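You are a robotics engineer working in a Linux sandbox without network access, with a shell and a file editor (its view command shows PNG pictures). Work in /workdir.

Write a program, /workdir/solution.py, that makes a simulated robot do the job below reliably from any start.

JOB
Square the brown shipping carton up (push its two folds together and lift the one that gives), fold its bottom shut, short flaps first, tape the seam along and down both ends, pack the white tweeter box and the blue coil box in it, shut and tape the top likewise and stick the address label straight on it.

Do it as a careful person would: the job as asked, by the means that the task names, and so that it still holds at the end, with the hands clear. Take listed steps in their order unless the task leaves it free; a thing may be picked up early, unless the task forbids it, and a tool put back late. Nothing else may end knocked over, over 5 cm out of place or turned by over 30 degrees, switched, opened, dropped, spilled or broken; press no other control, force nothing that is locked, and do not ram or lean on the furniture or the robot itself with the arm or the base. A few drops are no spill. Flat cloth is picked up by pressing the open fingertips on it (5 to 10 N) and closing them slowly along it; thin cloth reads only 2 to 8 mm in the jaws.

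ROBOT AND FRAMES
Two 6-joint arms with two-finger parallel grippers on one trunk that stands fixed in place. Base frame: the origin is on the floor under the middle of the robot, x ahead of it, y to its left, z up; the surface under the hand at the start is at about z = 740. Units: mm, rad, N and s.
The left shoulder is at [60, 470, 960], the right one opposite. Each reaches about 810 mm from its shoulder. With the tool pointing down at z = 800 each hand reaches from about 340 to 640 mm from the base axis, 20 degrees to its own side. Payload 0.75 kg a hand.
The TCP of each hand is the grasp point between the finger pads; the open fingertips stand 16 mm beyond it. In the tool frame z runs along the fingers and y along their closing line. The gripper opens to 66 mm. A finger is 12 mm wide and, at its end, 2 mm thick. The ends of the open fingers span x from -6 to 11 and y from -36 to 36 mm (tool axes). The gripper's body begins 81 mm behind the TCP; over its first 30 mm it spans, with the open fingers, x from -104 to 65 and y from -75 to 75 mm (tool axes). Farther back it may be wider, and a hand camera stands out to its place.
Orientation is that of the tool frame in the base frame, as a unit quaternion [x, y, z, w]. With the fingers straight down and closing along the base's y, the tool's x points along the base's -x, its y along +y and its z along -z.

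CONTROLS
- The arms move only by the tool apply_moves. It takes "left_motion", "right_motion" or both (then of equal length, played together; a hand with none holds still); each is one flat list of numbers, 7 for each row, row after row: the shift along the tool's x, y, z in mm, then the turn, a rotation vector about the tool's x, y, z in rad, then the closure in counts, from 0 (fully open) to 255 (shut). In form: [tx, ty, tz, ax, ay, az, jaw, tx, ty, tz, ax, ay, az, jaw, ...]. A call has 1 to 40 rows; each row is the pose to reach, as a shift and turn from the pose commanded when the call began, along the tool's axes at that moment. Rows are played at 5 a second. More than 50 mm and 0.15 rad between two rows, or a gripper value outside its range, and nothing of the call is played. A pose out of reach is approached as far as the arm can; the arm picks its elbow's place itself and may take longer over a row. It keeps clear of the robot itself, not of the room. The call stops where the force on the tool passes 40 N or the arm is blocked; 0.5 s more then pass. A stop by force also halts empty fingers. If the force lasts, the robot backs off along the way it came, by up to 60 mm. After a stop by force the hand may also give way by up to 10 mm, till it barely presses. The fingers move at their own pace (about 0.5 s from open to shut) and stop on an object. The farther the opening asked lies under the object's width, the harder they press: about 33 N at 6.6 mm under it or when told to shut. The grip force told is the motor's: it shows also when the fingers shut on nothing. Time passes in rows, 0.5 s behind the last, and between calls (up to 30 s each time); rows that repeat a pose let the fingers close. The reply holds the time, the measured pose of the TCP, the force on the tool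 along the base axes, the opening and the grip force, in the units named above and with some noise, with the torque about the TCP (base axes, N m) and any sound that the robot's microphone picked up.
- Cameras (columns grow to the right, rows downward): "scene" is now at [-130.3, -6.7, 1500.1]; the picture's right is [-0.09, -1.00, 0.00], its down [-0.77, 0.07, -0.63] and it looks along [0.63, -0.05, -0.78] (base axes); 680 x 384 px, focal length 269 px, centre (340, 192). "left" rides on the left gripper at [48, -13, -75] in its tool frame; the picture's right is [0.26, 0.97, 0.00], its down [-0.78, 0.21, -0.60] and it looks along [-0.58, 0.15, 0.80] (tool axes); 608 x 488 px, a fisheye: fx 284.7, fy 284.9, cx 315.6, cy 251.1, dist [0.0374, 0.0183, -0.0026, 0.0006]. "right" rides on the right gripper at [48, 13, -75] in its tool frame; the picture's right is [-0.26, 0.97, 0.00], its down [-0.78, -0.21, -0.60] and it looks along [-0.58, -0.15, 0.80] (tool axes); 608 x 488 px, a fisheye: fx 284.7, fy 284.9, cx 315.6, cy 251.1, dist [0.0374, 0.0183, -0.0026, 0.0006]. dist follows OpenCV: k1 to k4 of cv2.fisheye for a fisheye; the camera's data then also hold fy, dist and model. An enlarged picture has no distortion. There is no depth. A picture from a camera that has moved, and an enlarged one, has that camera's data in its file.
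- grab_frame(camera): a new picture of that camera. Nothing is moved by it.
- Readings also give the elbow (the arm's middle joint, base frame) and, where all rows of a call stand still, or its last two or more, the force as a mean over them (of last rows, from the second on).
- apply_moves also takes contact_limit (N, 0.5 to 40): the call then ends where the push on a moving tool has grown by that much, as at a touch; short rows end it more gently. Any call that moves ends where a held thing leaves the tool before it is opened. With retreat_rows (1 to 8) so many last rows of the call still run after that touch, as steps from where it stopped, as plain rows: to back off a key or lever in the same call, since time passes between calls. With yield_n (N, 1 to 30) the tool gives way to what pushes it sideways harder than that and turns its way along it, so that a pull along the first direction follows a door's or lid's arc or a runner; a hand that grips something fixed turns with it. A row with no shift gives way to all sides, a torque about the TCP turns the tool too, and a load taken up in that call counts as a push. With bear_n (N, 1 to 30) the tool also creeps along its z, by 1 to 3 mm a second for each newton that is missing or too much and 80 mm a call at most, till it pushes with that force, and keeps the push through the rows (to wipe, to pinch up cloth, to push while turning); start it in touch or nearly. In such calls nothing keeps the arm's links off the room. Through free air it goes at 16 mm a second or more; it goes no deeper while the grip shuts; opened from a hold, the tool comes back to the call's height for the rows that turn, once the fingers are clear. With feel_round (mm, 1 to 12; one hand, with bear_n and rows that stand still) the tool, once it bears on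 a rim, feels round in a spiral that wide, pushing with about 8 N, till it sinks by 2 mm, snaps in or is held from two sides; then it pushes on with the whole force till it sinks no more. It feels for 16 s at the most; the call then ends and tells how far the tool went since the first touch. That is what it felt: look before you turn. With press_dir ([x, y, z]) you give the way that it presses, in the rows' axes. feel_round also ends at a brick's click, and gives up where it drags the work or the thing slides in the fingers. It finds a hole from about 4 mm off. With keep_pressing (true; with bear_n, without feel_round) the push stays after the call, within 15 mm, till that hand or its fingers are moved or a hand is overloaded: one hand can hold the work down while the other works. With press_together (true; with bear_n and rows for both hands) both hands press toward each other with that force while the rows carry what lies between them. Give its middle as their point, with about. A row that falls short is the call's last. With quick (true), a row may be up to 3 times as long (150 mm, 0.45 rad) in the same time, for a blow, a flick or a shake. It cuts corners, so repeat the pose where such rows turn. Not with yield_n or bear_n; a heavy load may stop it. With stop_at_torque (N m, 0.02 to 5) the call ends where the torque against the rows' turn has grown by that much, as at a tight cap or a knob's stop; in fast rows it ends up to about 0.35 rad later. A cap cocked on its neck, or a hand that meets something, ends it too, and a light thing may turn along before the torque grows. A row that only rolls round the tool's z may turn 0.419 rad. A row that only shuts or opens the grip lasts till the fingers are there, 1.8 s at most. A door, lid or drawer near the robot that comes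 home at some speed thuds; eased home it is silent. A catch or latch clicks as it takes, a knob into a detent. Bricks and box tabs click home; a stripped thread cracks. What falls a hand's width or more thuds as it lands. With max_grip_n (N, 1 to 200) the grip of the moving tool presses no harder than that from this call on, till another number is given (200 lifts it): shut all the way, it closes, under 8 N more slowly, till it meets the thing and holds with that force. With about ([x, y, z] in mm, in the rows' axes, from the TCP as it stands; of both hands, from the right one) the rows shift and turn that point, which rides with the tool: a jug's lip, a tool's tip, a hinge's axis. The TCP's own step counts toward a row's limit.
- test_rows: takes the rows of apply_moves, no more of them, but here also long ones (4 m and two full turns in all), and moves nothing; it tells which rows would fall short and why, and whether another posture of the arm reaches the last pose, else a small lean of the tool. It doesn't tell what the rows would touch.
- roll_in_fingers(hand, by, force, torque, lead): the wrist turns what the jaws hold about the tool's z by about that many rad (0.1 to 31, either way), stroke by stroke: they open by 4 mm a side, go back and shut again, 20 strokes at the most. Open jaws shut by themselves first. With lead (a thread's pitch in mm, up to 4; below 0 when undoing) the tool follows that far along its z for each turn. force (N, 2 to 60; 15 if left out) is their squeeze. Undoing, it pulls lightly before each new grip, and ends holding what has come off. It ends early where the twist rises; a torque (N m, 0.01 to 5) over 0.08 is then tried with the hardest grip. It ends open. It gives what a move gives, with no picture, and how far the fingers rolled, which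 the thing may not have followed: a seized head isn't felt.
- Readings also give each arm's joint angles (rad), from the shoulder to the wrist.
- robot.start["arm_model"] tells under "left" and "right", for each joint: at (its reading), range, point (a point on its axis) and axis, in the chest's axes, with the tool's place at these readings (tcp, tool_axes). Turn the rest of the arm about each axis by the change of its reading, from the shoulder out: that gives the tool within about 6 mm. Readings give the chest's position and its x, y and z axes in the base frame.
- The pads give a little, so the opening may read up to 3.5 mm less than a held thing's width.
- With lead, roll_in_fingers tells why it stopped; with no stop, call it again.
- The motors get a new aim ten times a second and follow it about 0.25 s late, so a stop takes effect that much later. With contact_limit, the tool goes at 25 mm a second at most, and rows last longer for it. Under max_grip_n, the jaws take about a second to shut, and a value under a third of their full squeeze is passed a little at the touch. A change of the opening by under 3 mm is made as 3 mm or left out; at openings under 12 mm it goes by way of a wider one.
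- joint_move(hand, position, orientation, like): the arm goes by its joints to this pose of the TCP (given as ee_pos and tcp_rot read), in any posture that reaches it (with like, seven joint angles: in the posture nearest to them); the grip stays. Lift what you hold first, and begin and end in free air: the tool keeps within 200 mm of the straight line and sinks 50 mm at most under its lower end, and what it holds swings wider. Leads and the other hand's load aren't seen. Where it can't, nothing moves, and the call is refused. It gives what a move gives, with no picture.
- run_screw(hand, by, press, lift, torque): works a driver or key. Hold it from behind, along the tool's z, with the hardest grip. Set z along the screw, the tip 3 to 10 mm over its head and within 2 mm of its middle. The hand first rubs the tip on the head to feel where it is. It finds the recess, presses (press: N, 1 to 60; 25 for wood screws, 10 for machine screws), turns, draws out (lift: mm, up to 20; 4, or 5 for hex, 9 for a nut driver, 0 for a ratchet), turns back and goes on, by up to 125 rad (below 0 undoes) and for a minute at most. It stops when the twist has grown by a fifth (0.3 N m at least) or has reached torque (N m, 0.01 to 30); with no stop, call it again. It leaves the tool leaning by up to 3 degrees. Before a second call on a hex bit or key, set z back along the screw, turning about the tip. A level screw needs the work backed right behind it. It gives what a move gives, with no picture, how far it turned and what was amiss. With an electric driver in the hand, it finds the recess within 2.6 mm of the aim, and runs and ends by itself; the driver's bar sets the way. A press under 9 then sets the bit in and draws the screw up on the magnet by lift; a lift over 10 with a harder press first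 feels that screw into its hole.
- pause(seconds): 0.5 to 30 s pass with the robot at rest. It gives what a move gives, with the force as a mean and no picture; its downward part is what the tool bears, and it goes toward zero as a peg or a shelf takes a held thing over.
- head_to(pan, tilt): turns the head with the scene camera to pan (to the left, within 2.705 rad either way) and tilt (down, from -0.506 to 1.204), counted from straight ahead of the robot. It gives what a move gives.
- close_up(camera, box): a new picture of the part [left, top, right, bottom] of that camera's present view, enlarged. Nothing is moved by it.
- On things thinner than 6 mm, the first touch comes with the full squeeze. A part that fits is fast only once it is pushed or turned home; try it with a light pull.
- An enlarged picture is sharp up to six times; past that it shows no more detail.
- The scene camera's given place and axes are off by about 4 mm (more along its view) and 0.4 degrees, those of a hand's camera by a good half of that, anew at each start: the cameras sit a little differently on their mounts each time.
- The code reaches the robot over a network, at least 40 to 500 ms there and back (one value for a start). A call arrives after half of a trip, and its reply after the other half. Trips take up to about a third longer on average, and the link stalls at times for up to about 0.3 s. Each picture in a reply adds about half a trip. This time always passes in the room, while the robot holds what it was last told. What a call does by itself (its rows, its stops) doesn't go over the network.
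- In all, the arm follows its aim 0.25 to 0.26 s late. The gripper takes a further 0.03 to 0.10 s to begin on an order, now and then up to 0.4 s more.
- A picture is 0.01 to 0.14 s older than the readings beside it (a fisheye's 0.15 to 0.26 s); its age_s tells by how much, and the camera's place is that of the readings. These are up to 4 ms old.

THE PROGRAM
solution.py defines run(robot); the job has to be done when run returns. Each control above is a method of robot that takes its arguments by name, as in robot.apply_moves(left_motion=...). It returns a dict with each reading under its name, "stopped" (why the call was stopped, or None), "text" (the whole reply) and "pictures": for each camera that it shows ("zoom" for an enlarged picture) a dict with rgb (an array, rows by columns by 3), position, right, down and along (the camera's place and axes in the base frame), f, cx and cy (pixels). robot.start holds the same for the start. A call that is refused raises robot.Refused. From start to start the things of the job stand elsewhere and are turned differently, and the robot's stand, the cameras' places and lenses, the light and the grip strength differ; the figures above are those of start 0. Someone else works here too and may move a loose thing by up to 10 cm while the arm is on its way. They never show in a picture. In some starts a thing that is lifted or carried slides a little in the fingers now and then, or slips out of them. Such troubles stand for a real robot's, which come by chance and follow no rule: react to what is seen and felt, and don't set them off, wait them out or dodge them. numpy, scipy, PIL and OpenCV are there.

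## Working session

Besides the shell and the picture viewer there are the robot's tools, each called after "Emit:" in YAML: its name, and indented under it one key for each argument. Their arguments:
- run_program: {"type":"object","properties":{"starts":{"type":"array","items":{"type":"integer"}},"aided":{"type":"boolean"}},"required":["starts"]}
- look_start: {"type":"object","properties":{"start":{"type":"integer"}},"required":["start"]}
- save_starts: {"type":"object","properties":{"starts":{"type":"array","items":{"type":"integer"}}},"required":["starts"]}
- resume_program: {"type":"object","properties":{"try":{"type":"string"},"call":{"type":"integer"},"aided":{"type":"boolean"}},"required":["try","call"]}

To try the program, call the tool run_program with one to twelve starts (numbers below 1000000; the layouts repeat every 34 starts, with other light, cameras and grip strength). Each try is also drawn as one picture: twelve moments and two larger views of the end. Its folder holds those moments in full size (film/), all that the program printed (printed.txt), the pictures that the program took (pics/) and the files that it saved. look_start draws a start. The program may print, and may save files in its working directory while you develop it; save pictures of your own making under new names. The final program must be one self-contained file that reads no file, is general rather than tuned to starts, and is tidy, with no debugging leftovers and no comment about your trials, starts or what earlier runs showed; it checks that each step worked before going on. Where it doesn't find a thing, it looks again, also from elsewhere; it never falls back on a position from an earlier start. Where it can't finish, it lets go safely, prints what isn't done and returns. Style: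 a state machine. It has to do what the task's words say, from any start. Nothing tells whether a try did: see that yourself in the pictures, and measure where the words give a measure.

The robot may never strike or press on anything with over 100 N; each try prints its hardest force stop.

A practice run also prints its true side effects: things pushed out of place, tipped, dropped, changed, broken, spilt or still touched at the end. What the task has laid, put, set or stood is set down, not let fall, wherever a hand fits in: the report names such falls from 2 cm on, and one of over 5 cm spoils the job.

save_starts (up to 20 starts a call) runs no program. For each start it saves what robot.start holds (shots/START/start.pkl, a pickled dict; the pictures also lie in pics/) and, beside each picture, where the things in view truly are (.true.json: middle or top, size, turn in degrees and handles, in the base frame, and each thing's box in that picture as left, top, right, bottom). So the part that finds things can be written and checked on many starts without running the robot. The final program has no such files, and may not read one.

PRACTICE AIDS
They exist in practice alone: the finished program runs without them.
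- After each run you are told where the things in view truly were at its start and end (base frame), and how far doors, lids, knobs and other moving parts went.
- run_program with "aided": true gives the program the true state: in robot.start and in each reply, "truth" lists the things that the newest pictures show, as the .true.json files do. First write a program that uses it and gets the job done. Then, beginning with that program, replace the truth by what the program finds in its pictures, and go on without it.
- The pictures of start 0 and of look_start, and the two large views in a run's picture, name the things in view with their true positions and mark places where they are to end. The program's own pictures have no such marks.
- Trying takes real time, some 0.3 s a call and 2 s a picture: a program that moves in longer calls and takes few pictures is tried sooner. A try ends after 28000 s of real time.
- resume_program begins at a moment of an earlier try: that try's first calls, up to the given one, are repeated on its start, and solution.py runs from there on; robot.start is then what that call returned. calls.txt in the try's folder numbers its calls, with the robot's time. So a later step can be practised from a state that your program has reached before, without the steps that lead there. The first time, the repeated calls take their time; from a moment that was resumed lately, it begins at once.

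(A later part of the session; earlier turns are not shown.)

```bash
cd /workdir; sed -n 200,600p src/h_job.py
```

```text
        """Slides the flat carton to where both hands reach its folds."""
        goal = None
        for strokes in range(STROKES):
            if arrived(self.planner.flat_room, self.scene.locate(CARTON).values, goal, strokes):
                return self.push_open
            rating, goal = self.planner.flat_spot(self.carton)
            check(rating > 0, 'there is no room to square the carton')
            end = self.planner.stroke(self.carton, goal, FLAT_SPOTS, flat_carton, self.planner.dragging)
            plan = self.reach_for(CARTON, lambda values: self.planner.dragging(values, end))
            self.rig.move(part(plan, 1, 2))
            depths = {hand: self.rig.advance(hand, -Z, 36, lag=8 if hand == LEFT else 5.5) for hand in plan}
            check(all(depths.values()), 'the fingertips do not meet the carton')
            plan = offset(plan, {hand: Z * (10 - depth) for hand, depth in depths.items()})
            self.rig.move(part(plan, 2, -1), step=8)
            self.things[CARTON].values = end
            self.rig.move(part(plan, -1), step=20)
        raise Trouble('the flat carton does not come to its spot')

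    def flank(self, plan):
        """Takes the hands down beside the folds, the left one to the table."""
        self.rig.move(part(plan, 1, 2))
        self.rig.settle(*HANDS)
        check(self.rig.advance(LEFT, -Z, 21, lag=2.5), 'the left fingertips do not find the table')

    def push_open(self):
        """Pushes the folds together, and lifts the right one as it gives."""
        self.flank(self.reach_for(CARTON, lambda values: self.planner.squaring(opened(values, 0))))
        frame, left, right = Frame(opened(self.carton, 0)), self.arms[LEFT], self.arms[RIGHT]
        check(self.rig.advance(RIGHT, -Z, 21, lag=2.5), 'the right fingertip does not find the table')
        level = right.tip[2] + CREASE_HEIGHTS[self.attempt % len(CREASE_HEIGHTS)]
        self.rig.shift(RIGHT, Z * (level - right.aim.place[2] - (right.aim.axes @ TIP)[2]))
        self.rig.settle(RIGHT)
        check(self.rig.advance(RIGHT, -frame.u, 60, lag=14, stall=0.3, level=level), 'the folds were missed')
        fold = (left.aim.place + left.aim.axes @ TIP - frame.middle) @ frame.u
        self.things[CARTON] = self.lying([*frame(fold + LENGTH / 2 + 2)[:2], frame.yaw, 28])
        span, lift = norm(right.tip - left.tip), [shifted(right.aim, Z * up - frame.u * push) for up, push in ((0, 0), (24, 0), (27, 7))]
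        self.rig.move({RIGHT: lift[1:]}, step=4)
        self.rig.move({RIGHT: [on_arc(Frame(self.carton), shear, push) for shear, push in FOLD_ARC[:2]]}, step=10)
        if norm(right.tip - left.tip) > span - 3:
            self.rig.move({RIGHT: [*lift[1::-1], shifted(lift[0], frame.u * 25)]}, step=8)
            raise Trouble('the fold does not give')
        return self.raise_fold

    def take_fold(self):
        """Takes up the carton again where it has sprung back, part of the way or all of it."""
        if self.carton[3] < 12:
            self.things[CARTON] = Thing(flat_carton, vec(*Frame(self.carton)(WIDTH / 2)[:2], self.carton[2]))
            return self.lay_out
        self.flank(self.reach_for(CARTON, self.planner.squaring))
        self.rig.move({RIGHT: [on_arc(Frame(self.carton), self.carton[3], push, -5) for push in (-8, 12)]}, step=4)
        return self.raise_fold

    def raise_fold(self):
        frame = Frame(self.carton)
        self.rig.move({RIGHT: [on_arc(frame, shear, push) for shear, push in FOLD_ARC if shear >= min(self.carton[3] + 5, 86)]}, step=10)
        self.carton[3] = 86
        check(self.scene.glance(CARTON, SCENE, reach=30) and self.carton[3] > 70, 'the carton has not risen')
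        return self.overbend

    def overbend(self):
        """Bends the creases well past square, and holds them there, so that they spring back to square."""
        frame, right = Frame(self.carton), self.arms[RIGHT]
        check(self.rig.advance(RIGHT, -Z, 30, lag=4, step=2), 'the finger does not meet the carton')
        pressed, found = (pose.place - on_arc(frame, self.carton[3], 0).place for pose in (right.aim, right.pose))
        self.rig.shift(LEFT, Z * 8 - frame.u * 10)
        self.scene.park(LEFT)
        self.rig.move({RIGHT: [shifted(on_arc(frame, shear, 0), pressed) for shear in range(90, 111, 5)]}, step=10)
        # The crease would close on the outer fingertip, so the inner one takes over.
        self.rig.move({RIGHT: [shifted(on_wall(frame, shear, tilt=tilt), found) for shear, tilt in ((114, 0), (120, -8), (130, -8))]}, step=8)
        self.rig.advance(RIGHT, -Z, 20, lag=2.5, step=2)
        self.rig.wait(90)
        self.rig.move({RIGHT: [shifted(on_wall(frame, shear, up), found) for shear, up in ((128, 0), (115, 0), (100, 2), (90, 70))]}, step=10)
        self.carton[3] = 90
        check(self.scene.glance(CARTON, SCENE) and abs(self.carton[3] - 90) < 8, 'the carton is not square')
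        self.done.add(SQUARE)
        return self.stand_up

    def find_carton(self):
        """Looks how the carton has come to rest, and goes on from there."""
        self.scene.park(*HANDS)
        place, upended = self.carton[:3], BOTTOM not in self.done
        if SQUARE not in self.done:
            cases = [(self.lying([*place, shear]), self.take_fold) for shear in (5, 30, 55, 85)]
        elif upended or PACK in self.done:
            cases = [(self.standing(place, upended), self.fold_short), (self.lying([*place, 90]), self.stand_up),
                     *((self.standing(place, upended, 90, long), self.fold_long) for long in (0, SPRUNG))]
        else:
            cases = [(self.standing(place, False), self.pack), (self.lying([*place, 90]), self.stand_up),
                     (self.standing(place, True, 90, 90), self.lay_over)]
        state = cases[self.scene.seek(CARTON, *(thing for thing, _ in cases), reach=200, turns=48)][1]
        self.on_flaps = upended or state == self.lay_over
        return state

    def stand_up(self):
        """Takes the lying carton by its upper long flap, and stands it with that end up."""
        goal = self.planner.standing_spot(self.carton, self.on_flaps)
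        plan = self.reach_for(CARTON, lambda values: self.planner.raising(values, goal, self.on_flaps))
        self.rig.move(part(plan, 1, 2))
        self.rig.settle(RIGHT)
        self.rig.move(part(plan, 2, 3))
        self.rig.move(part(plan, 3, 4), step=5, rest=5, max_grip_n=200)
        check(0.8 < self.arms[RIGHT].gap < 12, 'the flap was missed')
        self.things[CARTON] = self.standing(goal, self.on_flaps)
        self.rig.carry(RIGHT, plan[RIGHT][4:8], step=10, angle=0.07)
        self.rig.advance(RIGHT, -Z, 70, step=4)
        self.rig.grip(RIGHT, 30)
        self.rig.shift(RIGHT, Z * 75)
        self.scene.park(RIGHT)
        check(self.scene.glance(CARTON, SCENE), 'the carton does not stand')
        return self.fold_short if self.on_flaps else self.pack

    # ------------------------------------------------------------ states: shutting an end

    def fold_short(self):
        self.bring_to_work()
        plan = self.reach_for(CARTON, lambda values: self.planner.short_flaps(values, self.on_flaps))
        self.rig.move(part(plan, 1, 2), max_grip_n=200)
        self.rig.settle(*HANDS)
        self.rig.move(part(plan, 2, -5), step=8)
        for k in (-5, -4, -3):
            with contextlib.suppress(Stopped):
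                self.rig.move(part(plan, k, k + 1), rest=4)
        self.rig.move(part(plan, -3), step=15)
        self.carton[3:5] = 90
        return self.fold_long

    def fold_long(self):
        plan = self.reach_for(CARTON, lambda values: self.planner.long_flaps(values, self.on_flaps))
        self.rig.move(part(plan, 1, 2))
        self.rig.settle(*HANDS)
        self.rig.move(part(plan, 2), step=6)
        for hand in HANDS:
            self.rig.advance(hand, -Z, 30, lag=2.5)
            self.check_shut(hand)
        clear = wall_middle(self.on_flaps) + LONG_HINGE + 78
        self.rig.move({hand: [raised(hand, arm.aim, clear, 0)] for hand, arm in self.arms.items()})
        return self.hold_flaps

    def hold_flaps(self):
        """Brings the half of the seam that is not taped to the right, and holds the flaps down with the left hand."""
        self.carton[5:7] = 90 if self.halves else SPRUNG
        self.scene.park(RIGHT)
        self.bring_to_work()
        self.scene.park(RIGHT)
        plan = self.reach_for(CARTON, lambda values: (0, {LEFT: [hold_pose(values, self.on_flaps, up) for up in (75, 15)]}))
        self.rig.settle(LEFT)
        self.rig.move(part(plan, 1), step=8)
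        self.rig.advance(LEFT, -Z, 51, lag=9)
        self.check_shut(LEFT)
        self.carton[5:7] = 90
        return self.take_gun

    def take_gun(self):
        self.scene.free_hands = [RIGHT]
        plan = self.reach_for(TAPE_GUN, self.planner.arming)
        check(self.scene.glance(CARTON, SCENE, reach=30), 'the carton is not where it was held')
        if apart(self.things[TAPE_GUN].values, self.gun_home) > 50:
            self.gun_home = self.things[TAPE_GUN].values[:3]
        self.raise_gun(plan, gun_plan(self.gun_home))
        return self.tape

    def grip_handle(self, plan):
        self.rig.move({RIGHT: [shifted(plan[RIGHT][1], Z * 15)]}, step=7)
        self.rig.settle(RIGHT)
        self.rig.move(part(plan, 1, 2), step=5)
        check(15 < self.rig.grip(RIGHT, 0) < 35, "the tape gun's handle was missed")

    def raise_gun(self, plan, way_down):
        self.grip_handle(plan)
        del self.things[TAPE_GUN]
        self.held_gun, self.way_down = IN_LINE, way_down[RIGHT][::-1]
        self.rig.carry(RIGHT, plan[RIGHT][2:], step=15, angle=0.08, rest=4)

    def lay_gun_down(self):
        *arc, down, above = self.way_down
        self.rig.carry(RIGHT, [*arc, down._replace(gap=0)], step=15, angle=0.08)
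        self.rig.grip(RIGHT, OPEN)
        self.things[TAPE_GUN], self.held_gun = Thing(resting_gun, self.gun_home), None
        self.rig.move({RIGHT: [above]})

    def tape(self):
        """Tapes from the middle of the seam to its right end, and down that end."""
        for stretch in ROLLER_WAY:
            check(self.arms[RIGHT].holds, 'the tape gun is not in the hand')
            seen = self.scene.measure(RIGHT, self.held_gun, gun)
            if stretch is ALONG_SEAM:       # pressed down, the gun gives, as it should; only its sideways drift is made up for
                axle = self.held_gun.axes[:, 2]
                deeper = Z * min(2 * self.attempt, 6)
                seen = shifted(self.held_gun, axle * (axle @ (seen.place - self.held_gun.place)) - deeper)
            self.held_gun = seen
            self.rig.move(roller_plan(self.carton, self.on_flaps, seen, stretch, range(0, 13, 3)), step=8, angle=0.06, rest=4)
        self.stroked = True
        self.lay_gun_down()
        self.rig.move({LEFT: [hold_pose(self.carton, self.on_flaps, 70)]})
        self.scene.free_hands = HANDS
        return self.check_tape

    def find_gun(self):
        """Looks how the gun has come to rest, in case it has slipped from the hand."""
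        self.scene.park(*HANDS)
        self.scene.seek(TAPE_GUN, *(Thing(resting_gun, [*self.gun_home, *rest], [4, 8]) for rest in GUN_RESTS), reach=330)
        values = self.things[TAPE_GUN].values
        values[2] = wrap(values[2])
        if values[4]:
            return self.topple_gun
        if values[3] or apart(values, self.gun_home) > 40:
            return self.fetch_gun
        return self.check_tape if self.stroked else self.hold_flaps

    def topple_gun(self):
        """Tips the upright gun over. On its roller it slides away from a push; a second try takes the other means."""
        by_handle = (self.things[TAPE_GUN].values[3] > 0) != self.attempt % 2
        plan = self.reach_for(TAPE_GUN, lambda values: self.planner.toppling(values, by_handle))
        if by_handle:
            self.grip_handle(plan)
        else:
            self.rig.move(part(plan, 1, 2))
            self.rig.settle(RIGHT)
        self.rig.move(part(plan, 2, -1), step=8, rest=7)
        self.rig.move(part(plan, -1), step=8)
        return self.find_gun

    def fetch_gun(self):
        """Takes the gun up and lays it on its plate: in its place, or turned if the wrist cannot do it in one go."""
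        lying = self.things[TAPE_GUN].values

        def ways(roll, swing):
            return self.planner.fetching(lying, roll), self.planner.fetching(self.gun_home + Z * swing, roll + lying[3])

        options = [(roll, swing) for swing in (0, 45, -45, 90, -90) for roll in (lying[3], lying[3] + 180)]
        room_left, (roll, swing) = best(options, lambda option: min(rating for rating, _ in ways(*option)), 2)
        if room_left < 0:
            return self.shove_gun
        way_down = ways(roll, swing)[1][1]
        self.raise_gun(self.reach_for(TAPE_GUN, lambda values: self.planner.fetching(values, roll)), way_down)
        self.scene.travel(RIGHT, self.way_down[0])
        self.lay_gun_down()
        return self.find_gun

    def shove_gun(self):
        plan = self.reach_for(TAPE_GUN, lambda values: self.planner.shoving(values, self.gun_home))
        self.grip_handle(plan)
        self.rig.move(part(plan, 2, -1), step=8, rest=7)
        self.rig.move(part(plan, -1))
        return self.find_gun

    def check_tape(self):
        self.stroked = False
        frame = Frame(self.scene.locate(CARTON).values)
        top = wall_middle(self.on_flaps) - TABLE + LONG_HINGE
        self.scene.travel(RIGHT, view_pose(self.carton, self.on_flaps), rest=6)
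        seam = [frame(along, 0, top) for along in range(0, int(LENGTH / 2 + CARD), 3)]
        end = [frame(LENGTH / 2 + CARD, 0, top - down) for down in range(0, 41, 3)]
        check(taped(self.rig.look(RIGHT), seam + end, frame.v), 'the tape does not cover the seam and the end')
        self.halves += 1
        if self.halves == 1:
            self.carton[2] -= 180
            return self.hold_flaps
        self.halves = 0
        self.done.add(BOTTOM if self.on_flaps else TOP)
        return self.lay_over if self.on_flaps else self.take_label

    def lay_over(self):
        self.bring(lambda carton: self.planner.lying_spot(carton)[0] * 2, TIPPING_SPOTS, 'lay the carton over')
        lying = self.planner.lying_spot(self.carton[:3])[1]
        plan = self.squeeze(self.reach_for(CARTON, lambda values: self.planner.tipping(values, lying)))
        self.rig.move(plan, step=8, angle=0.06)
        for hand in HANDS:      # a fingertip that has dug into the card comes free as the fingers open
            self.rig.grip(hand, OPEN)
        self.on_flaps = False
        self.things[CARTON] = self.lying(lying)
        self.scene.park(*HANDS)
        check(self.scene.glance(CARTON, SCENE), 'the carton does not lie on its side')
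        return self.stand_up

    # ------------------------------------------------------------ states: packing and labelling

    def pack(self):
        name = self.unpacked[0]
        floor = TABLE + 4 + sum(BOXES[other][2] for other in self.packed)
        self.scene.locate(CARTON)
        self.slide_tray(self.planner.tray_near(self.locate_tray(), self.carton))
        plan = self.reach_for(name, lambda values: self.planner.packing(name, values, self.carton, floor))
        self.rig.move({RIGHT: [shifted(plan[RIGHT][1], Z * 32)]})
        self.rig.settle(RIGHT)
        self.rig.move(part(plan, 1, 2), step=6)
        check(abs(self.rig.grip(RIGHT, 0, 10) - BOXES[name][0]) < 5, f'the {name} box was missed')
        self.rig.carry(RIGHT, plan[RIGHT][2:6], step=15)
        check(abs(self.arms[RIGHT].gap - BOXES[name][0]) < 5, f'the {name} box has slipped')
        self.rig.move(part(plan, 6), step=3)
        self.rig.grip(RIGHT, OPEN)
        self.rig.move({RIGHT: [plan[RIGHT][4]._replace(gap=OPEN)]})
        self.packed.append(name)
        del self.things[name]
        if self.unpacked:
            return self.pack
        self.done.add(PACK)
        return self.fold_short

    def take_label(self):
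        self.scene.park(*HANDS)
        self.things[CARTON] = Thing(shut_carton, self.carton[:3])
        feeder = self.scene.locate(FEEDER).values
        pinches = collections.deque(self.planner.pinches(feeder))
        pinches.rotate(-self.attempt)
        for self.aside in (0, 35):      # the label goes left of the middle only if there is no other way
            labelling = functools.partial(self.planner.labelling, feeder=feeder, pinches=pinches, aside=self.aside)
            if any(self.planner.stands(spot) > 0 and labelling(spot)[0] > 0.4 for spot in LABEL_SPOTS):
                break
        self.bring(lambda carton: labelling(carton)[0], LABEL_SPOTS, 'stick the label on')
        self.pinch = labelling(self.carton)[1]
        plan = self.reach_for(FEEDER, lambda values: self.planner.peeling(values, *self.pinch, *self.things[CARTON].solids))
        self.rig.move(part(plan, 1, 2))
        self.rig.settle(LEFT)
        self.rig.move(part(plan, 2, 3), step=4)
        self.rig.grip(LEFT, 0)
        self.rig.move(part(plan, 4), step=5)
        return self.lay_label

    def lay_label(self):
        """The left hand lays the label down as the cameras guide it; the right one holds it while the left lets go."""
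        held, roll = pinched(*self.pinch), self.pinch[1]
        spot = label_spot(self.carton, self.aside)
        self.scene.travel(LEFT, self.planner.laying(spot, held, roll)[1][LEFT][0], skeleton(label(*held[:2])))
        self.scene.travel(RIGHT, view_pose(spot, False))
        check(self.scene.glance(CARTON, SCENE, RIGHT), 'the carton is not in its place')
        spot = label_spot(self.carton, self.aside)
        for _ in range(2):
            self.rig.settle(LEFT)
            held = self.scene.measure(LEFT, held, label)
            plan = self.planner.laying(spot, held, roll)[1]
            self.rig.move(part(plan, 0, 1), rest=4)
        self.rig.move(part(plan, 1, 6), step=4)
        self.scene.travel(RIGHT, dab_pose(spot, 20, 70))
        self.dab(spot, 20)
        self.rig.move(part(plan, 6), step=4)
        self.scene.park(LEFT)
        self.rig.shift(RIGHT, Z * 50)
        self.things[STUCK_LABEL] = Thing(stuck_label, spot)
        return self.press_label

    def find_label(self):
        """Looks whether the label is still on the feeder, or on the carton by now; else it should be in the hand."""
        self.scene.park(*HANDS)
        if self.scene.glance(FEEDER, SCENE) or not self.pinch:
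            return self.take_label
        self.things[STUCK_LABEL] = Thing(stuck_label, label_spot(self.scene.locate(CARTON).values, self.aside))
        if self.scene.glance(STUCK_LABEL, SCENE, reach=40):
            return self.press_label
        del self.things[STUCK_LABEL]
        return self.lay_label

    def press_label(self):
        self.scene.park(RIGHT)
        check(self.scene.glance(STUCK_LABEL, SCENE, reach=40), 'the label is not on the carton')
        spot = self.things[STUCK_LABEL].values
        self.scene.travel(RIGHT, dab_pose(spot, 48, 50))
        for along in (48, -15, -48):
            self.dab(spot, along)
            self.rig.shift(RIGHT, Z * 30)
        self.scene.park(RIGHT)
        self.scene.locate(CARTON)
        check(self.scene.glance(STUCK_LABEL, SCENE, reach=40), 'the label is not on the carton')
        if abs(self.things[STUCK_LABEL].yaw - self.carton[2]) < 5:
            self.done.add(STICK)
        return self.tidy_up

    def dab(self, spot, along):
        self.rig.move({RIGHT: [dab_pose(spot, along, 25), dab_pose(spot, along, 8)]})
        self.rig.advance(RIGHT, -Z, 24, lag=3)

    def tidy_up(self):
        self.scene.park(RIGHT)
        self.slide_tray(self.tray_home)
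        self.done.add(TIDY)


def run(robot):
    job = Job(robot)
    job.run(job.survey)
```

```bash
cd /workdir; sed -n 1,16p src/g_planner.py; grep -n "def roller_plan" -A22 src/f_plans.py; grep -n "def roller_pose" -A22 src/f_plans.py; cat src/d_rig.py
```

```text
# ---------------------------------------------------------------- choosing spots and postures

IN_LINE = Pose(vec(4, -37, 242), np.stack([Z, Y, -X], 1))     # the roller and the gun's axes, in the tool's axes
# The roller's way, in stretches. Each station: its place along the seam, its height over it, and the gun's lean.
ALONG_SEAM = [(20, -4, 22), (122, -9, 22), (132, 25, 45), (145, 0, 80)]
ROLLER_WAY = ([(80, 60, 35), (-20, 45, 25)], [(-20, 30, 22)], [(-20, -3, 22), (8, -3, 22)], ALONG_SEAM, [(138, -13, 80)],
              [(105, -13, 80), (105, -32, 80), (105, 25, 80), (150, 25, 62), (235, 10, 35)])


def grid(*ranges):
    return [vec(*values) for values in itertools.product(*ranges)]


def nearest(spots, values):
181:def roller_plan(carton, on_flaps, held, stations, easings=(0,)):
182-    """The right hand takes the gun's roller through the stations; the lean is eased where the wrist has no room for it."""
183-    frame, top = Frame(carton), wall_middle(on_flaps) - TABLE + LONG_HINGE + 1.5
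184-
185-    def pose(along, up, lean):
186-        x = -Z * cos(lean) - frame.u * sin(lean)
187-        return put(frame(along, 0, top + up), np.stack([x, np.cross(frame.v, x), frame.v], 1) @ held.axes.T, 0, held.place)
188-
189-    return {RIGHT: [best((pose(along, up, lean - less) for less in easings), functools.partial(room, RIGHT), 2.5)[1]
190-                    for along, up, lean in stations]}
191-
192-
193-def pack_plan(name, values, carton, floor, tilt, side):
194-    """The right hand takes a box across its width, and sets it down in the middle of the carton."""
195-    frame, grip = Frame(carton), BOXES[name][2] - 20
196-    take, leave = tool(values[2] + side, tilt), tool(frame.yaw + 90, tilt)
197-    over = wall_middle(False) + LONG_HINGE + FLAP + grip + 32
198-    away = at(values, TABLE) - frame.middle
199-    beside = frame.middle + unit(away) * min(norm(away), 220)
200-    return {RIGHT: [*(put(at(values, TRAY_FLOOR + grip + up), take, gap) for up, gap in ((75, OPEN), (0, OPEN), (60, 0))),
201-                    put(at(beside, over), take, 0),
202-                    *(put(at(frame(0, 20), z), leave, 0) for z in (over, floor + grip + 20, floor + grip - 3))]}
203-


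# ---------------------------------------------------------------- the robot

SCENE = 'scene'
SHOULDER_LIFT = np.eye(6)[1]


class Stopped(Trouble):
    """The robot ended a move early."""


def corrected(picture, errors):
    """The picture with its camera's true place. Errors: six joint offsets, then the mount's shift and turn."""
    read = true = Pose(np.zeros(3), np.eye(3))
    if picture['camera'] in HANDS:
        read, true = (forward(picture['camera'], picture['joints'] + offsets) for offsets in (0, errors[:6]))
    place, axes = picture['given']
    right, down, along = (true.axes @ matrix(errors[9:]) @ read.axes.T @ axes).T
    return {**picture, 'position': true.place + true.axes @ (read.axes.T @ (place - read.place) + errors[6:9]),
            'right': right, 'down': down, 'along': along}


class Arm:
    """One arm: the pose wanted (aim), the pose sent for it, and where the hand has got to."""

    def __init__(self, hand, reply):
        self.hand, self.errors = hand, np.zeros(12)
        self.play = vec((0.12, 1.1, 0.38, 0.1, 0.2, 0.18), (0, -0.5, -0.1, 0, -0.1, 0))     # friction and sag
        self.read(reply)
        self.restart(OPEN)

    def read(self, reply):
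        self.joints = np.delete(reply[self.hand + '_joint angles'], 2)
        self.gap, self.force = reply[self.hand + '_finger_gap'], vec(*reply[self.hand + '_ft_force'])
        self.reading = vec(*reply[self.hand + '_ee_pos']), vec(*reply[self.hand + '_tcp_rot'])

    def restart(self, gap):
        """After a stop the robot counts its rows from where the hand is."""
        self.aim, self.sent = self.pose._replace(gap=gap), forward(self.hand, self.joints)
        self.slack, self.trim = np.zeros(6), np.zeros((2, 6))

    def recalibrate(self, errors):
        self.aim = forward(self.hand, inverse(self.hand, self.aim) + (errors - self.errors)[:6])._replace(gap=self.aim.gap)
        self.errors = errors

    @property
    def pose(self):
        return forward(self.hand, self.joints + self.errors[:6])

    @property
    def tip(self):
        return self.pose.place + self.pose.axes @ TIP

    @property
    def lag(self):
        return self.pose.place - self.aim.place

    @property
    def holds(self):
        return self.aim.gap == 0 and self.gap > 1.5

    def command(self, pose):
        """Takes a new aim, and gives the pose to send for it: one that leads by the joints' friction and sag."""
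        q = inverse(self.hand, pose)
        travel = np.degrees(q - inverse(self.hand, self.aim))
        self.aim, self.slack = pose, np.clip(self.slack + np.clip(travel / 0.12, -1.2, 1.2), -1, 1)
        far = (norm(wrist(self.hand, pose)[:2]) - 450) / 100
        friction, sag = self.play + self.trim + np.outer((0.2, -0.3), SHOULDER_LIFT) * far
        lead = np.radians(self.slack * friction + sag)
        return forward(self.hand, q + lead - self.errors[:6])._replace(gap=pose.gap)

    def shortfall(self):
        """The friction and the sag that would explain what the hand, at rest in free air, misses its aim by."""
        miss = np.clip(np.degrees(inverse(self.hand, self.aim) - self.joints - self.errors[:6]), -1, 1)
        return vec(self.slack, np.ones(6)) * miss * (np.abs(self.slack) > 0.9), miss


class Rig:
    """The robot's controls, in the base frame and calibrated."""

    def __init__(self, robot):
        self.robot = robot
        self.arms = {hand: Arm(hand, robot.start) for hand in HANDS}
        self.casts = {camera: colour_cast(picture) for camera, picture in robot.start['pictures'].items()}
        self.head_errors, self.view = np.zeros(12), None

    def call(self, control, **arguments):
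        try:
            reply = getattr(self.robot, control)(**arguments)
        except self.robot.Refused as refusal:
            raise Trouble(f'{control} was refused: {refusal}') from None
        if 'left_joint angles' in reply:
            for arm in self.arms.values():
                arm.read(reply)
        return reply

    def take_over(self, hand):
        """A small move by the joints makes the robot count its rows from where the hand is."""
        place, rotation = self.arms[hand].reading
        place = place + Z * 10 + unit(at(SHOULDER[hand] - place, 0)) * 30
        self.call('joint_move', hand=hand, position=place.tolist(), orientation=rotation.tolist())
        self.arms[hand].restart(self.arms[hand].aim.gap)

    def wait(self, seconds):
        for part in np.diff(np.linspace(0, seconds, int(np.ceil(seconds / 30)) + 1)):
            self.call('pause', seconds=float(part))

    def move(self, plan, step=12.0, angle=0.1, rest=2, **options):
        """Takes each hand of the plan through its poses, in time with the other, and rests there for some rows."""
        aims = {hand: [self.arms[hand].aim] for hand in plan}
        for goals in zip(*plan.values()):
            n = max(steps(aims[hand][-1], goal, step, angle) for hand, goal in zip(plan, goals))
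            for path, goal in zip(aims.values(), goals):
                start = path[-1]
                goal = goal._replace(gap=start.gap) if goal.gap is None else goal
                path += [between(start, goal, k / n) for k in range(1, n + 1)]
        for hand, path in aims.items():
            limit = min(room(hand, path[0]), 0) - 3
            check(all(room(hand, pose) > limit for pose in path[1:]), f'the {hand} hand cannot follow its path')
        rows = {hand: [self.arms[hand].sent] for hand in plan}
        for poses in list(zip(*aims.values()))[1:]:
            goals = [self.arms[hand].command(pose) for hand, pose in zip(plan, poses)]
            n = max(steps(path[-1], goal, 48, 0.145) for path, goal in zip(rows.values(), goals))
            for path, goal in zip(rows.values(), goals):
                path += [between(path[-1], goal, k / n) for k in range(1, n + 1)]
        rows = {hand: path[1:] + path[-1:] * rest for hand, path in rows.items()}
        for first in range(0, len(rows[hand]), 40):
            self.send({hand: path[first:first + 40] for hand, path in rows.items()}, options)

    def send(self, rows, options):
        motions = {}
        for hand, path in rows.items():
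            place, axes, _ = self.arms[hand].sent
            motions[hand + '_motion'] = [float(x) for pose in path for x in (
                *(axes.T @ (pose.place - place)), *rotvec(axes.T @ pose.axes), round(255 * (1 - pose.gap / OPEN)))]
        reply = self.call('apply_moves', **motions, **options)
        short = re.search(r'(\w+) hand out of reach.*?row (\d+)(?:.*?short by ([\d.]+) mm)?', reply['text'])
        for hand, arm in self.arms.items():
            if reply['stopped'] or short and hand in rows:
                arm.restart(rows[hand][-1].gap if hand in rows else arm.aim.gap)
        if reply['stopped']:
            raise Stopped(reply['stopped'])
        for hand, path in rows.items():
            self.arms[hand].sent = path[int(short[2]) - 1 if short else -1]
        if short:       # the robot counts its next rows from as far as the arm could go
            arm = self.arms[short[1]]
            arm.sent = shifted(arm.sent, -unit(wrist(arm.hand, arm.sent)) * float(short[3] or 0))
            raise Stopped(short[0])

    def carry(self, hand, poses, **options):
        """Takes a hand that holds something through the poses; after a stop it goes on from where it is."""
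        arm, path = self.arms[hand], filled([self.arms[hand].aim, *poses])[1:]
        for _ in range(2):
            with contextlib.suppress(Stopped):
                return self.move({hand: poses}, **options)
            check(arm.holds, f'the {hand} hand has lost what it held')
            poses = path[np.argmin([norm(pose.place - arm.aim.place) for pose in path]):]
        self.move({hand: poses}, **options)

    def shift(self, hand, by, gap=None, **options):
        self.move({hand: [shifted(self.arms[hand].aim, by, gap)]}, **options)

    def grip(self, hand, gap, force=200):
        """Opens or shuts the fingers, and gives the opening that they have come to."""
        self.shift(hand, 0, gap, rest=7, max_grip_n=force)
        return self.arms[hand].gap

    def settle(self, *hands):
        for _ in range(3):
            off = [self.arms[hand] for hand in hands if norm(self.arms[hand].lag) > 1.5]
            if not off:
                break
            for arm in off:
                change, miss = arm.shortfall()
                arm.trim += 0.4 * change
                arm.slack = np.where(np.abs(miss) > 0.12, np.sign(miss), arm.slack)
            self.move({arm.hand: [arm.aim] for arm in off})

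    def advance(self, hand, way, distance, lag=4.0, step=3.0, stall=0.6, against=None, level=None):
        """Moves a hand along the way till it stalls, missing that share of each step, and has fallen behind by `lag`;
        gives how far, or None. What a hand that it presses against gives way counts too. Till they touch, the
        fingertips are kept at the `level`."""
        def behind():
            return ((self.arms[against].lag if against else 0) - self.arms[hand].lag) @ way

        if way[2] < -0.9:       # near its shoulder an arm is much stiffer upward
            give = (norm((self.arms[hand].tip - SHOULDER[hand])[:2]) / 450) ** 2 / 2.5
            step, lag = min(step, 10 * give), min(lag, 17 * give)
        free = behind()
        for gone in np.arange(step, distance + step, step):
            before = behind()
            rise = 0.6 * np.clip(level - self.arms[hand].tip[2], -3, 3) if level and before - free < 1 else 0
            self.shift(hand, way * step + Z * rise, rest=1)
            if gone == step or behind() - before < stall * step:
                free = behind()
            if behind() - free > lag or self.arms[hand].force[2] > 28:
                return gone
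        return None

    def turn_head(self, pan, tilt):
        self.call('head_to', pan=pan, tilt=tilt)
        self.view = self.look(SCENE)

    def look(self, camera, points=None):
        """A calibrated picture; the scene camera zooms in on the points."""
        if points is None or camera != SCENE:
            picture = self.call('grab_frame', camera=camera)['pictures'][camera]
        else:
            pixels, size = project(self.view, points), vec(*self.view['rgb'].shape[1::-1])
            half = size / 2 * np.clip((np.ptp(pixels, axis=0) + 24) / size, 1 / 5, 1).max()
            middle = np.clip((pixels.min(0) + pixels.max(0)) / 2, half, size - half)
            box = [int(round(x)) for x in (*(middle - half), *(middle + half))]
            picture = self.call('close_up', camera=camera, box=box)['pictures']['zoom']
        axes = np.stack([picture['right'], picture['down'], picture['along']], 1)
        picture = {**picture, 'camera': camera, 'cast': self.casts[camera], 'given': (vec(*picture['position']), axes), 'maps': {}}
        if camera == SCENE:
            return corrected(picture, self.head_errors)
        return corrected({**picture, 'joints': self.arms[camera].joints}, self.arms[camera].errors)
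```

```bash
cd /workdir; grep -n "tape\b\|tape2\b" runs/150_start299/log.txt | head -20; wc -l runs/150_start299/log.txt; sed -n 1,5p runs/150_start299/calls.txt; cat src/z_dev.py | head -120
```

```text
8:  see 18 tape g 373,-634,10 0.81/48 
27:  see 62 tape g 380,-627,10 0.82/49 
145:  see 258 tape g 380,-627,10 0.82/49 
147:  see 261 tape g 380,-627,10 0.75/78 
156:STATE tape 270 t=623
173:STATE check_tape 295 t=688
228:  see 379 tape g 383,-626,10 0.79/46 
230:  see 382 tape g 382,-626,10 0.73/69 
239:STATE tape 391 t=889
256:STATE check_tape 416 t=954
271:  see 438 tape g 382,-629,10 0.80/47 
273:  see 441 tape g 381,-629,10 0.78/90 
280:STATE tape 448 t=1024
297:STATE check_tape 473 t=1088
453:  see 689 tape g 378,-627,10 0.81/48 
455:  see 692 tape g 377,-627,10 0.73/71 
464:STATE tape2 701 t=1566
481:STATE check_tape2 726 t=1630
536:  see 810 tape g 380,-629,11 0.83/49 
538:  see 813 tape g 379,-628,10 0.78/88 
674 runs/150_start299/log.txt
1 1.2 s joint_move
2 2.1 s joint_move
3 7.8 s apply_moves
4 16.6 s apply_moves
5 17.7 s apply_moves


# ---------------------------------------------------------------- development layer
import pickle, time, io, types, os
np.set_printoptions(precision=0, suppress=True, linewidth=200)
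TRUTH = {}
DEV = dict(resume=None, stop=None, verbose=(), tries=1, state=None, patch=None)
G = globals(); lying_gun = resting_gun
def slim(p): return {**p, 'maps': {}}
def F(v): return ','.join('%.0f' % x for x in np.ravel(v))
LOG = []
def log(*a):
    line = ' '.join(str(x) for x in a); LOG.append(line)
    open('log.txt', 'a').write(line + '\n')
_call = Rig.call
def _counted(self, control, **kw):
    r = _call(self, control, **kw)
    self.calls = getattr(self, 'calls', 0) + 1
    if 'out of reach' in r.get('text', ''): log('  TEXT', self.calls, [l for l in r['text'].split('\n') if 'out of reach' in l])
    self.last = {k: v for k, v in r.items() if k.endswith('force') or k == 'clock'}
    if r.get('truth'):
        for t in r['truth']: TRUTH[t['name'].replace('brown shipping carton', 'C').strip()] = t
    return r
Rig.call = _counted
class _P(pickle.Pickler):
    def persistent_id(s, o):
        if o is s.robot: return 'ROBOT'
        if isinstance(o, (type, types.FunctionType)) and G.get(getattr(o, '__name__', '')) is o: return o.__name__
class _U(pickle.Unpickler):
    def persistent_load(s, k): return s.robot if k == 'ROBOT' else G[k]
def save(job, name):
    if job.rig.view: job.rig.view = slim(job.rig.view)
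    with open(name, 'wb') as f: p = _P(f); p.robot = job.rig.robot; p.dump(job)
def load(robot, name):
    with open(name, 'rb') as f: u = _U(f); u.robot = robot; return u.load()
def truth_line():
    T = TRUTH; s = ' '.join('%s%s=%.0f' % (k.split()[1][0], k.split()[2][0], t['now']) for k, t in sorted(T.items()) if 'now' in t and k[0] == 'C' and abs(t['now']) > 1.5)
    if 'C' in T: s += ' C %s y%.0f t%.0f' % (F(T['C']['centre']), T['C']['yaw'], T['C']['tilt'])
    if 'C inside' in T: s += ' I %s' % F(T['C inside']['top'])
    return s
_move = Rig.move
def peek(rig):
    TRUTH.clear(); c = JOB[0].things[CARTON]; rig.look(SCENE, c.corners + Z * 20); log('     T', rig.calls, truth_line())
JOB = []
def _logged_move(self, plan, *a, **k):
    n = len(next(iter(plan.values())))
    if JOB[0].entering in DEV.get('trace', ()) and n > 1 and not a and type(self.robot).__name__ != 'Mock':
        for i in range(n): _logged_move(self, part(plan, i, i + 1), **k); peek(self)
        return
    try: _move(self, plan, *a, **k)
    except Trouble as e: log('  !', self.calls, str(e)[:110]); raise
    finally:
        if not getattr(self, 'quiet', 0):
            log('  m', self.calls, *['%s %s lag %s g%.0f F%s' % (h[0], F(self.arms[h].pose.place + self.arms[h].pose.axes @ TIP), F(self.arms[h].lag), self.arms[h].gap, F(self.last.get(h + '_ft_force', 0))) for h in plan])
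Rig.move = _logged_move
_advance = Rig.advance
def _logged_advance(self, hand, *a, **k):
    self.quiet = 1
    try: r = _advance(self, hand, *a, **k)
    finally: self.quiet = 0
    log('  adv', self.calls, r, *['%s %s lag %s F%s' % (h[0], F(self.arms[h].pose.place + self.arms[h].pose.axes @ TIP), F(self.arms[h].lag), F(self.last.get(h + '_ft_force', 0))) for h in (hand, k.get('against')) if h])
    return r
Rig.advance = _logged_advance
_match = Scene.match
def _logged_match(self, thing, pictures, *a):
    f = _match(self, thing, pictures, *a); name = [k for k, t in self.things.items() if t is thing]
    log('  see', self.rig.calls, name[0][:6] if name else '', F(f.values), '%.2f/%d' % (f.share, f.count), truth_line() if name == [CARTON] else ''); TRUTH.clear()
    save_fit(self, thing, pictures, f)
    return f
def save_fit(self, thing, pictures, f):
    with open('fit%d.pkl' % self.rig.calls, 'wb') as o:
        p = _P(o); p.robot = self.rig.robot; p.dump((thing, [{**slim(q), 'rgb': cv2.imencode('.png', q['rgb'])[1]} for q in pictures], self.in_front(thing), f))
Scene.match = _logged_match
_measure = Scene.measure
def _logged_measure(self, hand, held, solids_at):
    G['fit'] = (lambda *a, **k: FITS.append((a, _fit(*a, **k))) or FITS[-1][1])
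    try: held = _measure(self, hand, held, solids_at); return held
    finally:
        G['fit'] = _fit; aim, h = self.rig.arms[hand].aim, held; A = aim.axes @ h.axes; r = aim.place + aim.axes @ h.place; (a, f) = FITS.pop()
        s = '  %s %d %.2f/%d in %s at %s lean %.0f side %.0f' % (solids_at.__name__, self.rig.calls, f.share, f.count, F(h.place), F(r), np.degrees(np.arccos(-A[2, 0])), np.degrees(np.arcsin(A[2, 2 if hand == RIGHT else 1])))
        g = TRUTH.get('red tape gun') if hand == RIGHT else None
        if g: s += ' err %s' % F(r + A @ vec(-141.5, 50.5, 0) - g['centre'])
        if hand == LEFT: g = TRUTH.get('address label', {}); s += ' az %.1f T %s %s %s' % (wrap(azimuth(A[:, 1]), 180), g.get('centre'), g.get('yaw'), g.get('tilt'))
        log(s); solids, pics = a[0](f.values)
        with open('held%d.pkl' % self.rig.calls, 'wb') as o:
            p = _P(o); p.robot = self.rig.robot; p.dump((solids, [{**slim(q), 'rgb': cv2.imencode('.png', q['rgb'])[1]} for q in pics], a[3], f))
_fit, FITS = fit, []
Scene.measure = _logged_measure
class Halt(BaseException): pass
_let_go = Job.let_go
def _counted_let_go(self):
    import sys, traceback
    if not isinstance(sys.exc_info()[1], Trouble): print('BUG', traceback.format_exc()[-600:])
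    _let_go(self); DEV['tries'] -= 1
    if DEV['tries'] <= 0: raise Halt
Job.let_go = _counted_let_go
def _wrap(name):
    f = getattr(Job, name)
    @functools.wraps(f)
    def state(self):
        self.entered = getattr(self, 'entered', 0) + 1
        key = '%s%s' % (name, '' if self.on_flaps else '2'); n = self.rig.calls = getattr(self.rig, 'calls', 0)
        self.entering = name; save(self, 'm%d.pkl' % n)
        log('STATE', key, n, 't=%.0f' % getattr(self.rig, 'last', {}).get('clock', 0)); print(key, n, end=' | ')
        if DEV['stop'] and key in DEV['stop'] and self.entered > self.first: raise Halt
        return f(self)
    setattr(Job, name, state)
def states():
    import re
    return [k for k in 'survey make_room lay_out push_open take_fold raise_fold find_carton overbend stand_up fold_short fold_long hold_flaps take_gun tape check_tape lay_over pack take_label lay_label press_label tidy_up find_label find_gun topple_gun fetch_gun shove_gun'.split() + DEV.get('more', []) if hasattr(Job, k)]
def mock_up(robot):
    V, edges = pickle.load(open('/workdir/scratch/layouts.pkl', 'rb'))[robot.number]
    M = {CARTON: flat_carton, PARTS_TRAY: tray, 'white': functools.partial(box, 'white'), 'blue': functools.partial(box, 'blue'), TAPE_GUN: resting_gun, FEEDER: feeder}
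    def survey(self): self.things.update({k: Thing(m, V[k]) for k, m in M.items()}); self.front, self.left, self.back = edges
    def soft(ok, what):
        if not ok and any(w in what for w in ('no room', 'reach', 'cannot follow', 'free way', 'come to its')): raise Trouble(what)
    Scene.survey = survey; Scene.calibrate = lambda s: None; Scene.glance = lambda s, *a, **k: True; G['check'] = soft
    def adv(self, hand, way, distance, *a, **k):
        d = 22 if k.get('against') or k.get('level') else min(14, distance) if distance < 60 else 40
        self.shift(hand, way * d); return d
```

```bash
cd /workdir; sed -n 156,178p runs/150_start299/log.txt; sed -n 239,260p runs/150_start299/log.txt;  sed -n 280,300p runs/150_start299/log.txt
```

```text
STATE tape 270 t=623
  gun 272 0.73/64 in -28,-39,250 at 507,-586,888 lean 15 side 15 err 11,0,-1
  m 274 r 344,-237,1190 lag 3,-3,-4 g22 F-13,-7,-20
  gun 276 0.79/59 in -38,-41,250 at 366,-171,964 lean 24 side 1 err 8,2,1
  m 277 r 338,-225,1177 lag 3,-3,-5 g22 F1,-1,5
  gun 279 0.90/65 in -36,-43,251 at 355,-169,947 lean 22 side -1 err 9,2,1
  m 280 r 330,-249,1157 lag -2,-1,5 g22 F11,8,11
  gun 282 0.87/53 in -34,-23,245 at 354,-180,931 lean 26 side 0 err 10,1,-0
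  m 284 r 292,-557,992 lag -2,0,-5 g22 F-6,12,-2
  gun 286 0.65/54 in -29,-45,249 at 331,-334,918 lean 80 side -0 err 10,1,2
  m 287 r 295,-547,979 lag -4,1,-5 g22 F0,-4,1
  gun 289 0.64/50 in -26,-42,251 at 334,-323,909 lean 81 side -0 err 10,-0,2
  m 290 r 303,-532,1142 lag -2,-6,-2 g23 F0,0,-13
  m 292 r 381,-626,751 lag 1,1,-1 g22 F-10,3,6
  m 293 r 381,-626,751 lag 1,1,-1 g66 F2,0,-0
  m 294 r 382,-627,842 lag 2,-0,0 g66 F-2,1,-10
  m 295 l 362,-112,988 lag -2,-1,0 g60 F-18,23,-8
STATE check_tape 295 t=688
  see 296 carton 352,-188,-97,90,90,90,93,90 0.94/131 bb=90 bw=90 fb=90 lb=90 lw=90 rb=90 rw=90 C 268,-179,866 y-97 t90 I 345,-188,911
  m 297 r 326,-402,993 lag 0,-1,-0 g66 F7,1,-2
STATE hold_flaps 298 t=0
  m 299 r 303,-738,1041 lag 2,2,-3 g66 F-9,11,-7
  see 300 carton 352,-188,-277,90,90,93,90,90 0.96/129 bb=90 bw=90 fb=90 lb=90 lw=90 rb=90 rw=90 C 268,-179,866 y-97 t90 I 345,-188,911
STATE tape 391 t=889
  gun 393 0.65/61 in -24,-39,253 at 503,-587,885 lean 15 side 15 err 10,0,-0
  m 395 r 344,-220,1193 lag 3,-4,-3 g22 F-15,-8,-22
  gun 397 0.79/58 in -37,-44,246 at 361,-155,968 lean 24 side 1 err 8,2,2
  m 398 r 337,-204,1178 lag 3,-3,-2 g22 F4,-0,6
  gun 400 0.90/64 in -38,-41,246 at 349,-145,950 lean 23 side -0 err 9,2,1
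  m 401 r 331,-230,1153 lag 1,-1,6 g22 F11,8,13
  gun 403 0.84/52 in -38,-14,244 at 349,-152,929 lean 28 side 0 err 11,1,-2
  m 405 r 313,-538,991 lag -3,-2,-4 g22 F-7,11,-4
  gun 407 0.67/58 in -31,-44,245 at 334,-315,916 lean 79 side 0 err 9,0,2
  m 408 r 322,-529,979 lag -1,-1,-3 g22 F1,-4,1
  gun 410 0.70/62 in -32,-44,246 at 343,-305,907 lean 80 side 0 err 10,0,1
  m 411 r 322,-513,1138 lag -1,-5,-3 g23 F-1,0,-13
  m 413 r 380,-628,753 lag -0,-1,1 g22 F-13,4,10
  m 414 r 380,-628,753 lag -0,-1,1 g66 F-0,-0,-0
  m 415 r 378,-627,839 lag -2,0,-3 g66 F-2,2,-9
  m 416 l 351,-91,985 lag -0,-1,-3 g60 F-2,3,-9
STATE check_tape 416 t=954
  see 417 carton 350,-163,-92,90,90,90,90,90 1.00/116 bb=90 bw=90 fb=90 lb=90 lw=90 rb=90 rw=90 C 420,-168,866 y88 t90 I 343,-165,911
  m 418 r 344,-378,995 lag 2,0,2 g66 F4,-0,-5
  m 420 l 239,229,1020 lag -1,-1,-5 g60 F7,-12,3
  m 422 r 301,-740,1041 lag 1,0,-3 g66 F-8,10,-7
STATE tape 448 t=1024
  gun 450 0.58/51 in -11,-28,250 at 488,-578,885 lean 11 side 11 err 10,-0,0
  m 452 r 343,-206,1178 lag 1,8,-12 g22 F-14,-9,-19
  gun 454 0.87/73 in -10,-39,264 at 351,-150,948 lean 22 side -1 err 7,3,2
  m 455 r 341,-201,1177 lag 3,10,-14 g22 F6,2,-2
  gun 457 0.84/72 in -10,-41,265 at 351,-146,947 lean 21 side -1 err 9,2,1
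  m 458 r 331,-229,1161 lag -4,10,1 g22 F12,9,8
  gun 460 0.81/64 in -14,-32,255 at 355,-169,930 lean 23 side 2 err 11,2,-1
  m 462 r 320,-546,989 lag -2,3,-2 g22 F-8,12,-2
  gun 464 0.67/57 in -8,-40,254 at 341,-318,922 lean 81 side 0 err 9,0,2
  m 465 r 328,-534,980 lag -3,-2,-2 g22 F8,-13,-10
  gun 467 0.60/52 in -9,-46,248 at 348,-310,901 lean 79 side 0 err 9,0,1
  m 468 r 330,-504,1143 lag -3,1,2 g23 F1,0,-13
  m 470 r 376,-628,752 lag -4,-1,0 g22 F-12,5,9
  m 471 r 376,-627,752 lag -4,-0,0 g66 F2,0,1
  m 472 r 377,-627,845 lag -3,0,3 g66 F-2,1,-10
  m 473 l 353,-85,987 lag -0,1,-1 g60 F0,1,-10
STATE check_tape 473 t=1088
  see 474 carton 351,-162,-92,90,90,90,90,90 1.00/118 bb=90 bw=90 fb=90 lb=90 lw=90 rb=90 rw=90 C 421,-167,866 y87 t90 I 344,-164,911
  m 475 r 341,-376,994 lag -2,2,1 g66 F1,-0,-7
STATE lay_over 476 t=0
```

```bash
cd /workdir; cat tools/tapeprof.py; cd tools; python3 tapeprof.py 150_ | cut -c1-150; python3 tapeprof.py 142_ | cut -c1-150
```

```text
"""tapeprof.py RUNGLOB... : tape cover along the seam and down the end, for every tape check"""
from lib import *
import re
for r in sorted(sum((_ for _ in [__import__('glob').glob('/workdir/runs/%s*'%a) for a in sys.argv[1:]]),[])):
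    S=[l.split() for l in open(r+'/log.txt') if l.startswith('STATE')]
    P=[(f,json.load(open(f))) for f in __import__('glob').glob(r+'/pics/*_right.json')]
    for a,b in zip(S,S[1:]):
        if not a[1].startswith('check_tape'): continue
        j=loadjob(r.split('/')[-1],b[2]);arm=j.arms[RIGHT];v=j.things[CARTON].values.copy()
        if v[2]<-180: v[2]+=180
        rd=forward(RIGHT,arm.joints);cam=rd.place+rd.axes@vec(48,13,-75)
        d,f=min((norm(vec(*c['position'])-cam)+0.02*abs(int(f.split('/')[-1].split('_')[0])-int(b[2])*1.09),f) for f,c in P)
        if d>9: print(r[-3:],a[1],a[2],'failed check');continue
        p=loadpic(f.replace('.json','.png'));p.update(camera=RIGHT,cast=j.rig.casts[RIGHT],joints=arm.joints,given=(p['position'],np.stack([p['right'],p['down'],p['along']],1)));p=corrected(p,arm.errors)
        fr=Frame(v);top=wall_middle(j.on_flaps)-TABLE+LONG_HINGE
        line=np.array([fr(x,0,top) for x in range(0,112,3)]+[fr(LENGTH/2+CARD,0,top-x) for x in range(0,61,3)])
        w=lambda s: sample(p,'warm',project(p,line+fr.v*s))
        c=np.minimum(w(10),w(-10))-np.minimum(w(-50),w(50))
        s=''.join('#' if x>0.3 else '+' if x>0.22 else '.' for x in c)
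        if '.' in s[:52] or '-a' in sys.argv: print(r[-12:],a[1][10:] or ' ',a[2],s[:38]+'|'+s[38:52]+' '+s[52:])
        else: print('ok',end=' ')
ok 299 check_tape 416 failed check
ok ok 299 check_tape2 847 failed check
ok ok ok ok ok ok ok ok ok ok ok ok ok 150_start303   279 ######################################|.############# #######
303 check_tape 397 failed check
150_start303   459 ######################################|.############# #######
303 check_tape2 731 failed check
ok 150_start303 2 925 ####################################.+|############## #######
ok ok ok ok ok ok ok ok ok ok ok ok ok ok ok ok 150_start308   281 ######################################|#.############ #......
150_start308   403 ######################################|+.############ #######
308 check_tape2 673 failed check
ok ok ok ok ok ok 
ok ok ok ok ok ok ok ok ok ok ok ok 290 check_tape 370 failed check
290 check_tape 428 failed check
ok 290 check_tape 607 failed check
290 check_tape 670 failed check
290 check_tape 730 failed check
290 check_tape 787 failed check
ok ok ok ok ok ok ok ok ok ok ok ok ok ok 142_start293 2 780 ######################################|.############# #######
ok ok ok ok ok ok ok ok 142_start296   379 ######################################|#..########### #######
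142_start296   526 ######################################|+.############ #######
ok ok 142_start298   302 ######################################|.############# #######
ok 142_start298 2 666 #####################################.|############## #######
142_start298 2 780 #####################################.|############## #######
```

```bash
cd /workdir; grep -n "^def gun" -B2 -A22 src/c_things.py; grep -n "^LENGTH\|^CARD\|LONG_HINGE =" src/*.py; grep -n "ROLLER_WAY" -B8 -A8 src/g_planner.py | sed -n 18,60p
```

```text
92-
93-
94:def gun(roller, axes):
95-    """The tape gun about its roller; z points to the side that is up as it lies."""
96-    plate = prism(((6, 2), (-75, 72), (-180, 72), (-180, 18), (-5, -6)), 3)
97-    parts = [((-105.5, 59, 1.5), drum(53.7, 47), 'orange'), (HANDLE + X * 3, block(124, 21, 31), 'red'),
98-             ((0, 0, -27.5), plate, None), ((0, 0, 0), drum(12, 52), None), ((-105.5, 59, 27), block(14, 14, 4), None)]
99-    return [Solid(roller + axes @ vec(*offset), axes, shape, colour) for offset, shape, colour in parts]
100-
101-
102-def resting_gun(values):
103-    """About the middle of its handle: [x, y, yaw], and after a fall also its roll and pitch."""
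104-    roll, pitch = values[3:] if len(values) > 3 else (0, 0)
105-    axes = turn(Z, values[2]) @ turn(Y, pitch) @ turn(X, roll)
106-    lowest = min(corners(solid)[:, 2].min() for solid in gun(-axes @ HANDLE, axes) if solid.colour != 'red')
107-    return gun(at(values, TABLE - lowest) - axes @ HANDLE, axes)
src/c_things.py:6:LENGTH, WIDTH, WALL, FLAP, CARD = 220.0, 150.0, 101.0, 74.0, 3.5
190-    def work_room(self, carton, on_flaps):
191-        """The room to fold and tape the carton at this spot."""
192-        def ratings():
193-            yield 30 - abs(carton[2] + 90)
194-            yield self.stands(carton)
195-            yield self.long_flaps(carton, on_flaps)[0]
196-            yield self.short_flaps(carton, on_flaps)[0]
197-            for pivot in (turn(Y, -2), turn(Y, 13)):
198:                yield ease(roller_plan(carton, on_flaps, Pose(pivot @ IN_LINE.place, pivot @ IN_LINE.axes), sum(ROLLER_WAY, [])))
199-
200-        return least(ratings())
201-
202-    def standing_spot(self, lying, on_flaps):
203-        """Where the lying carton is stood: at the next work's spot, or as near to that as the hand carries it."""
204-        wanted = vec(max(345, self.scene.front + 60), -290, -90)
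205-        if on_flaps:
206-            wanted = choose(WORK_SPOTS, lambda spot: self.work_room(spot, True), 'fold and tape the carton')
```

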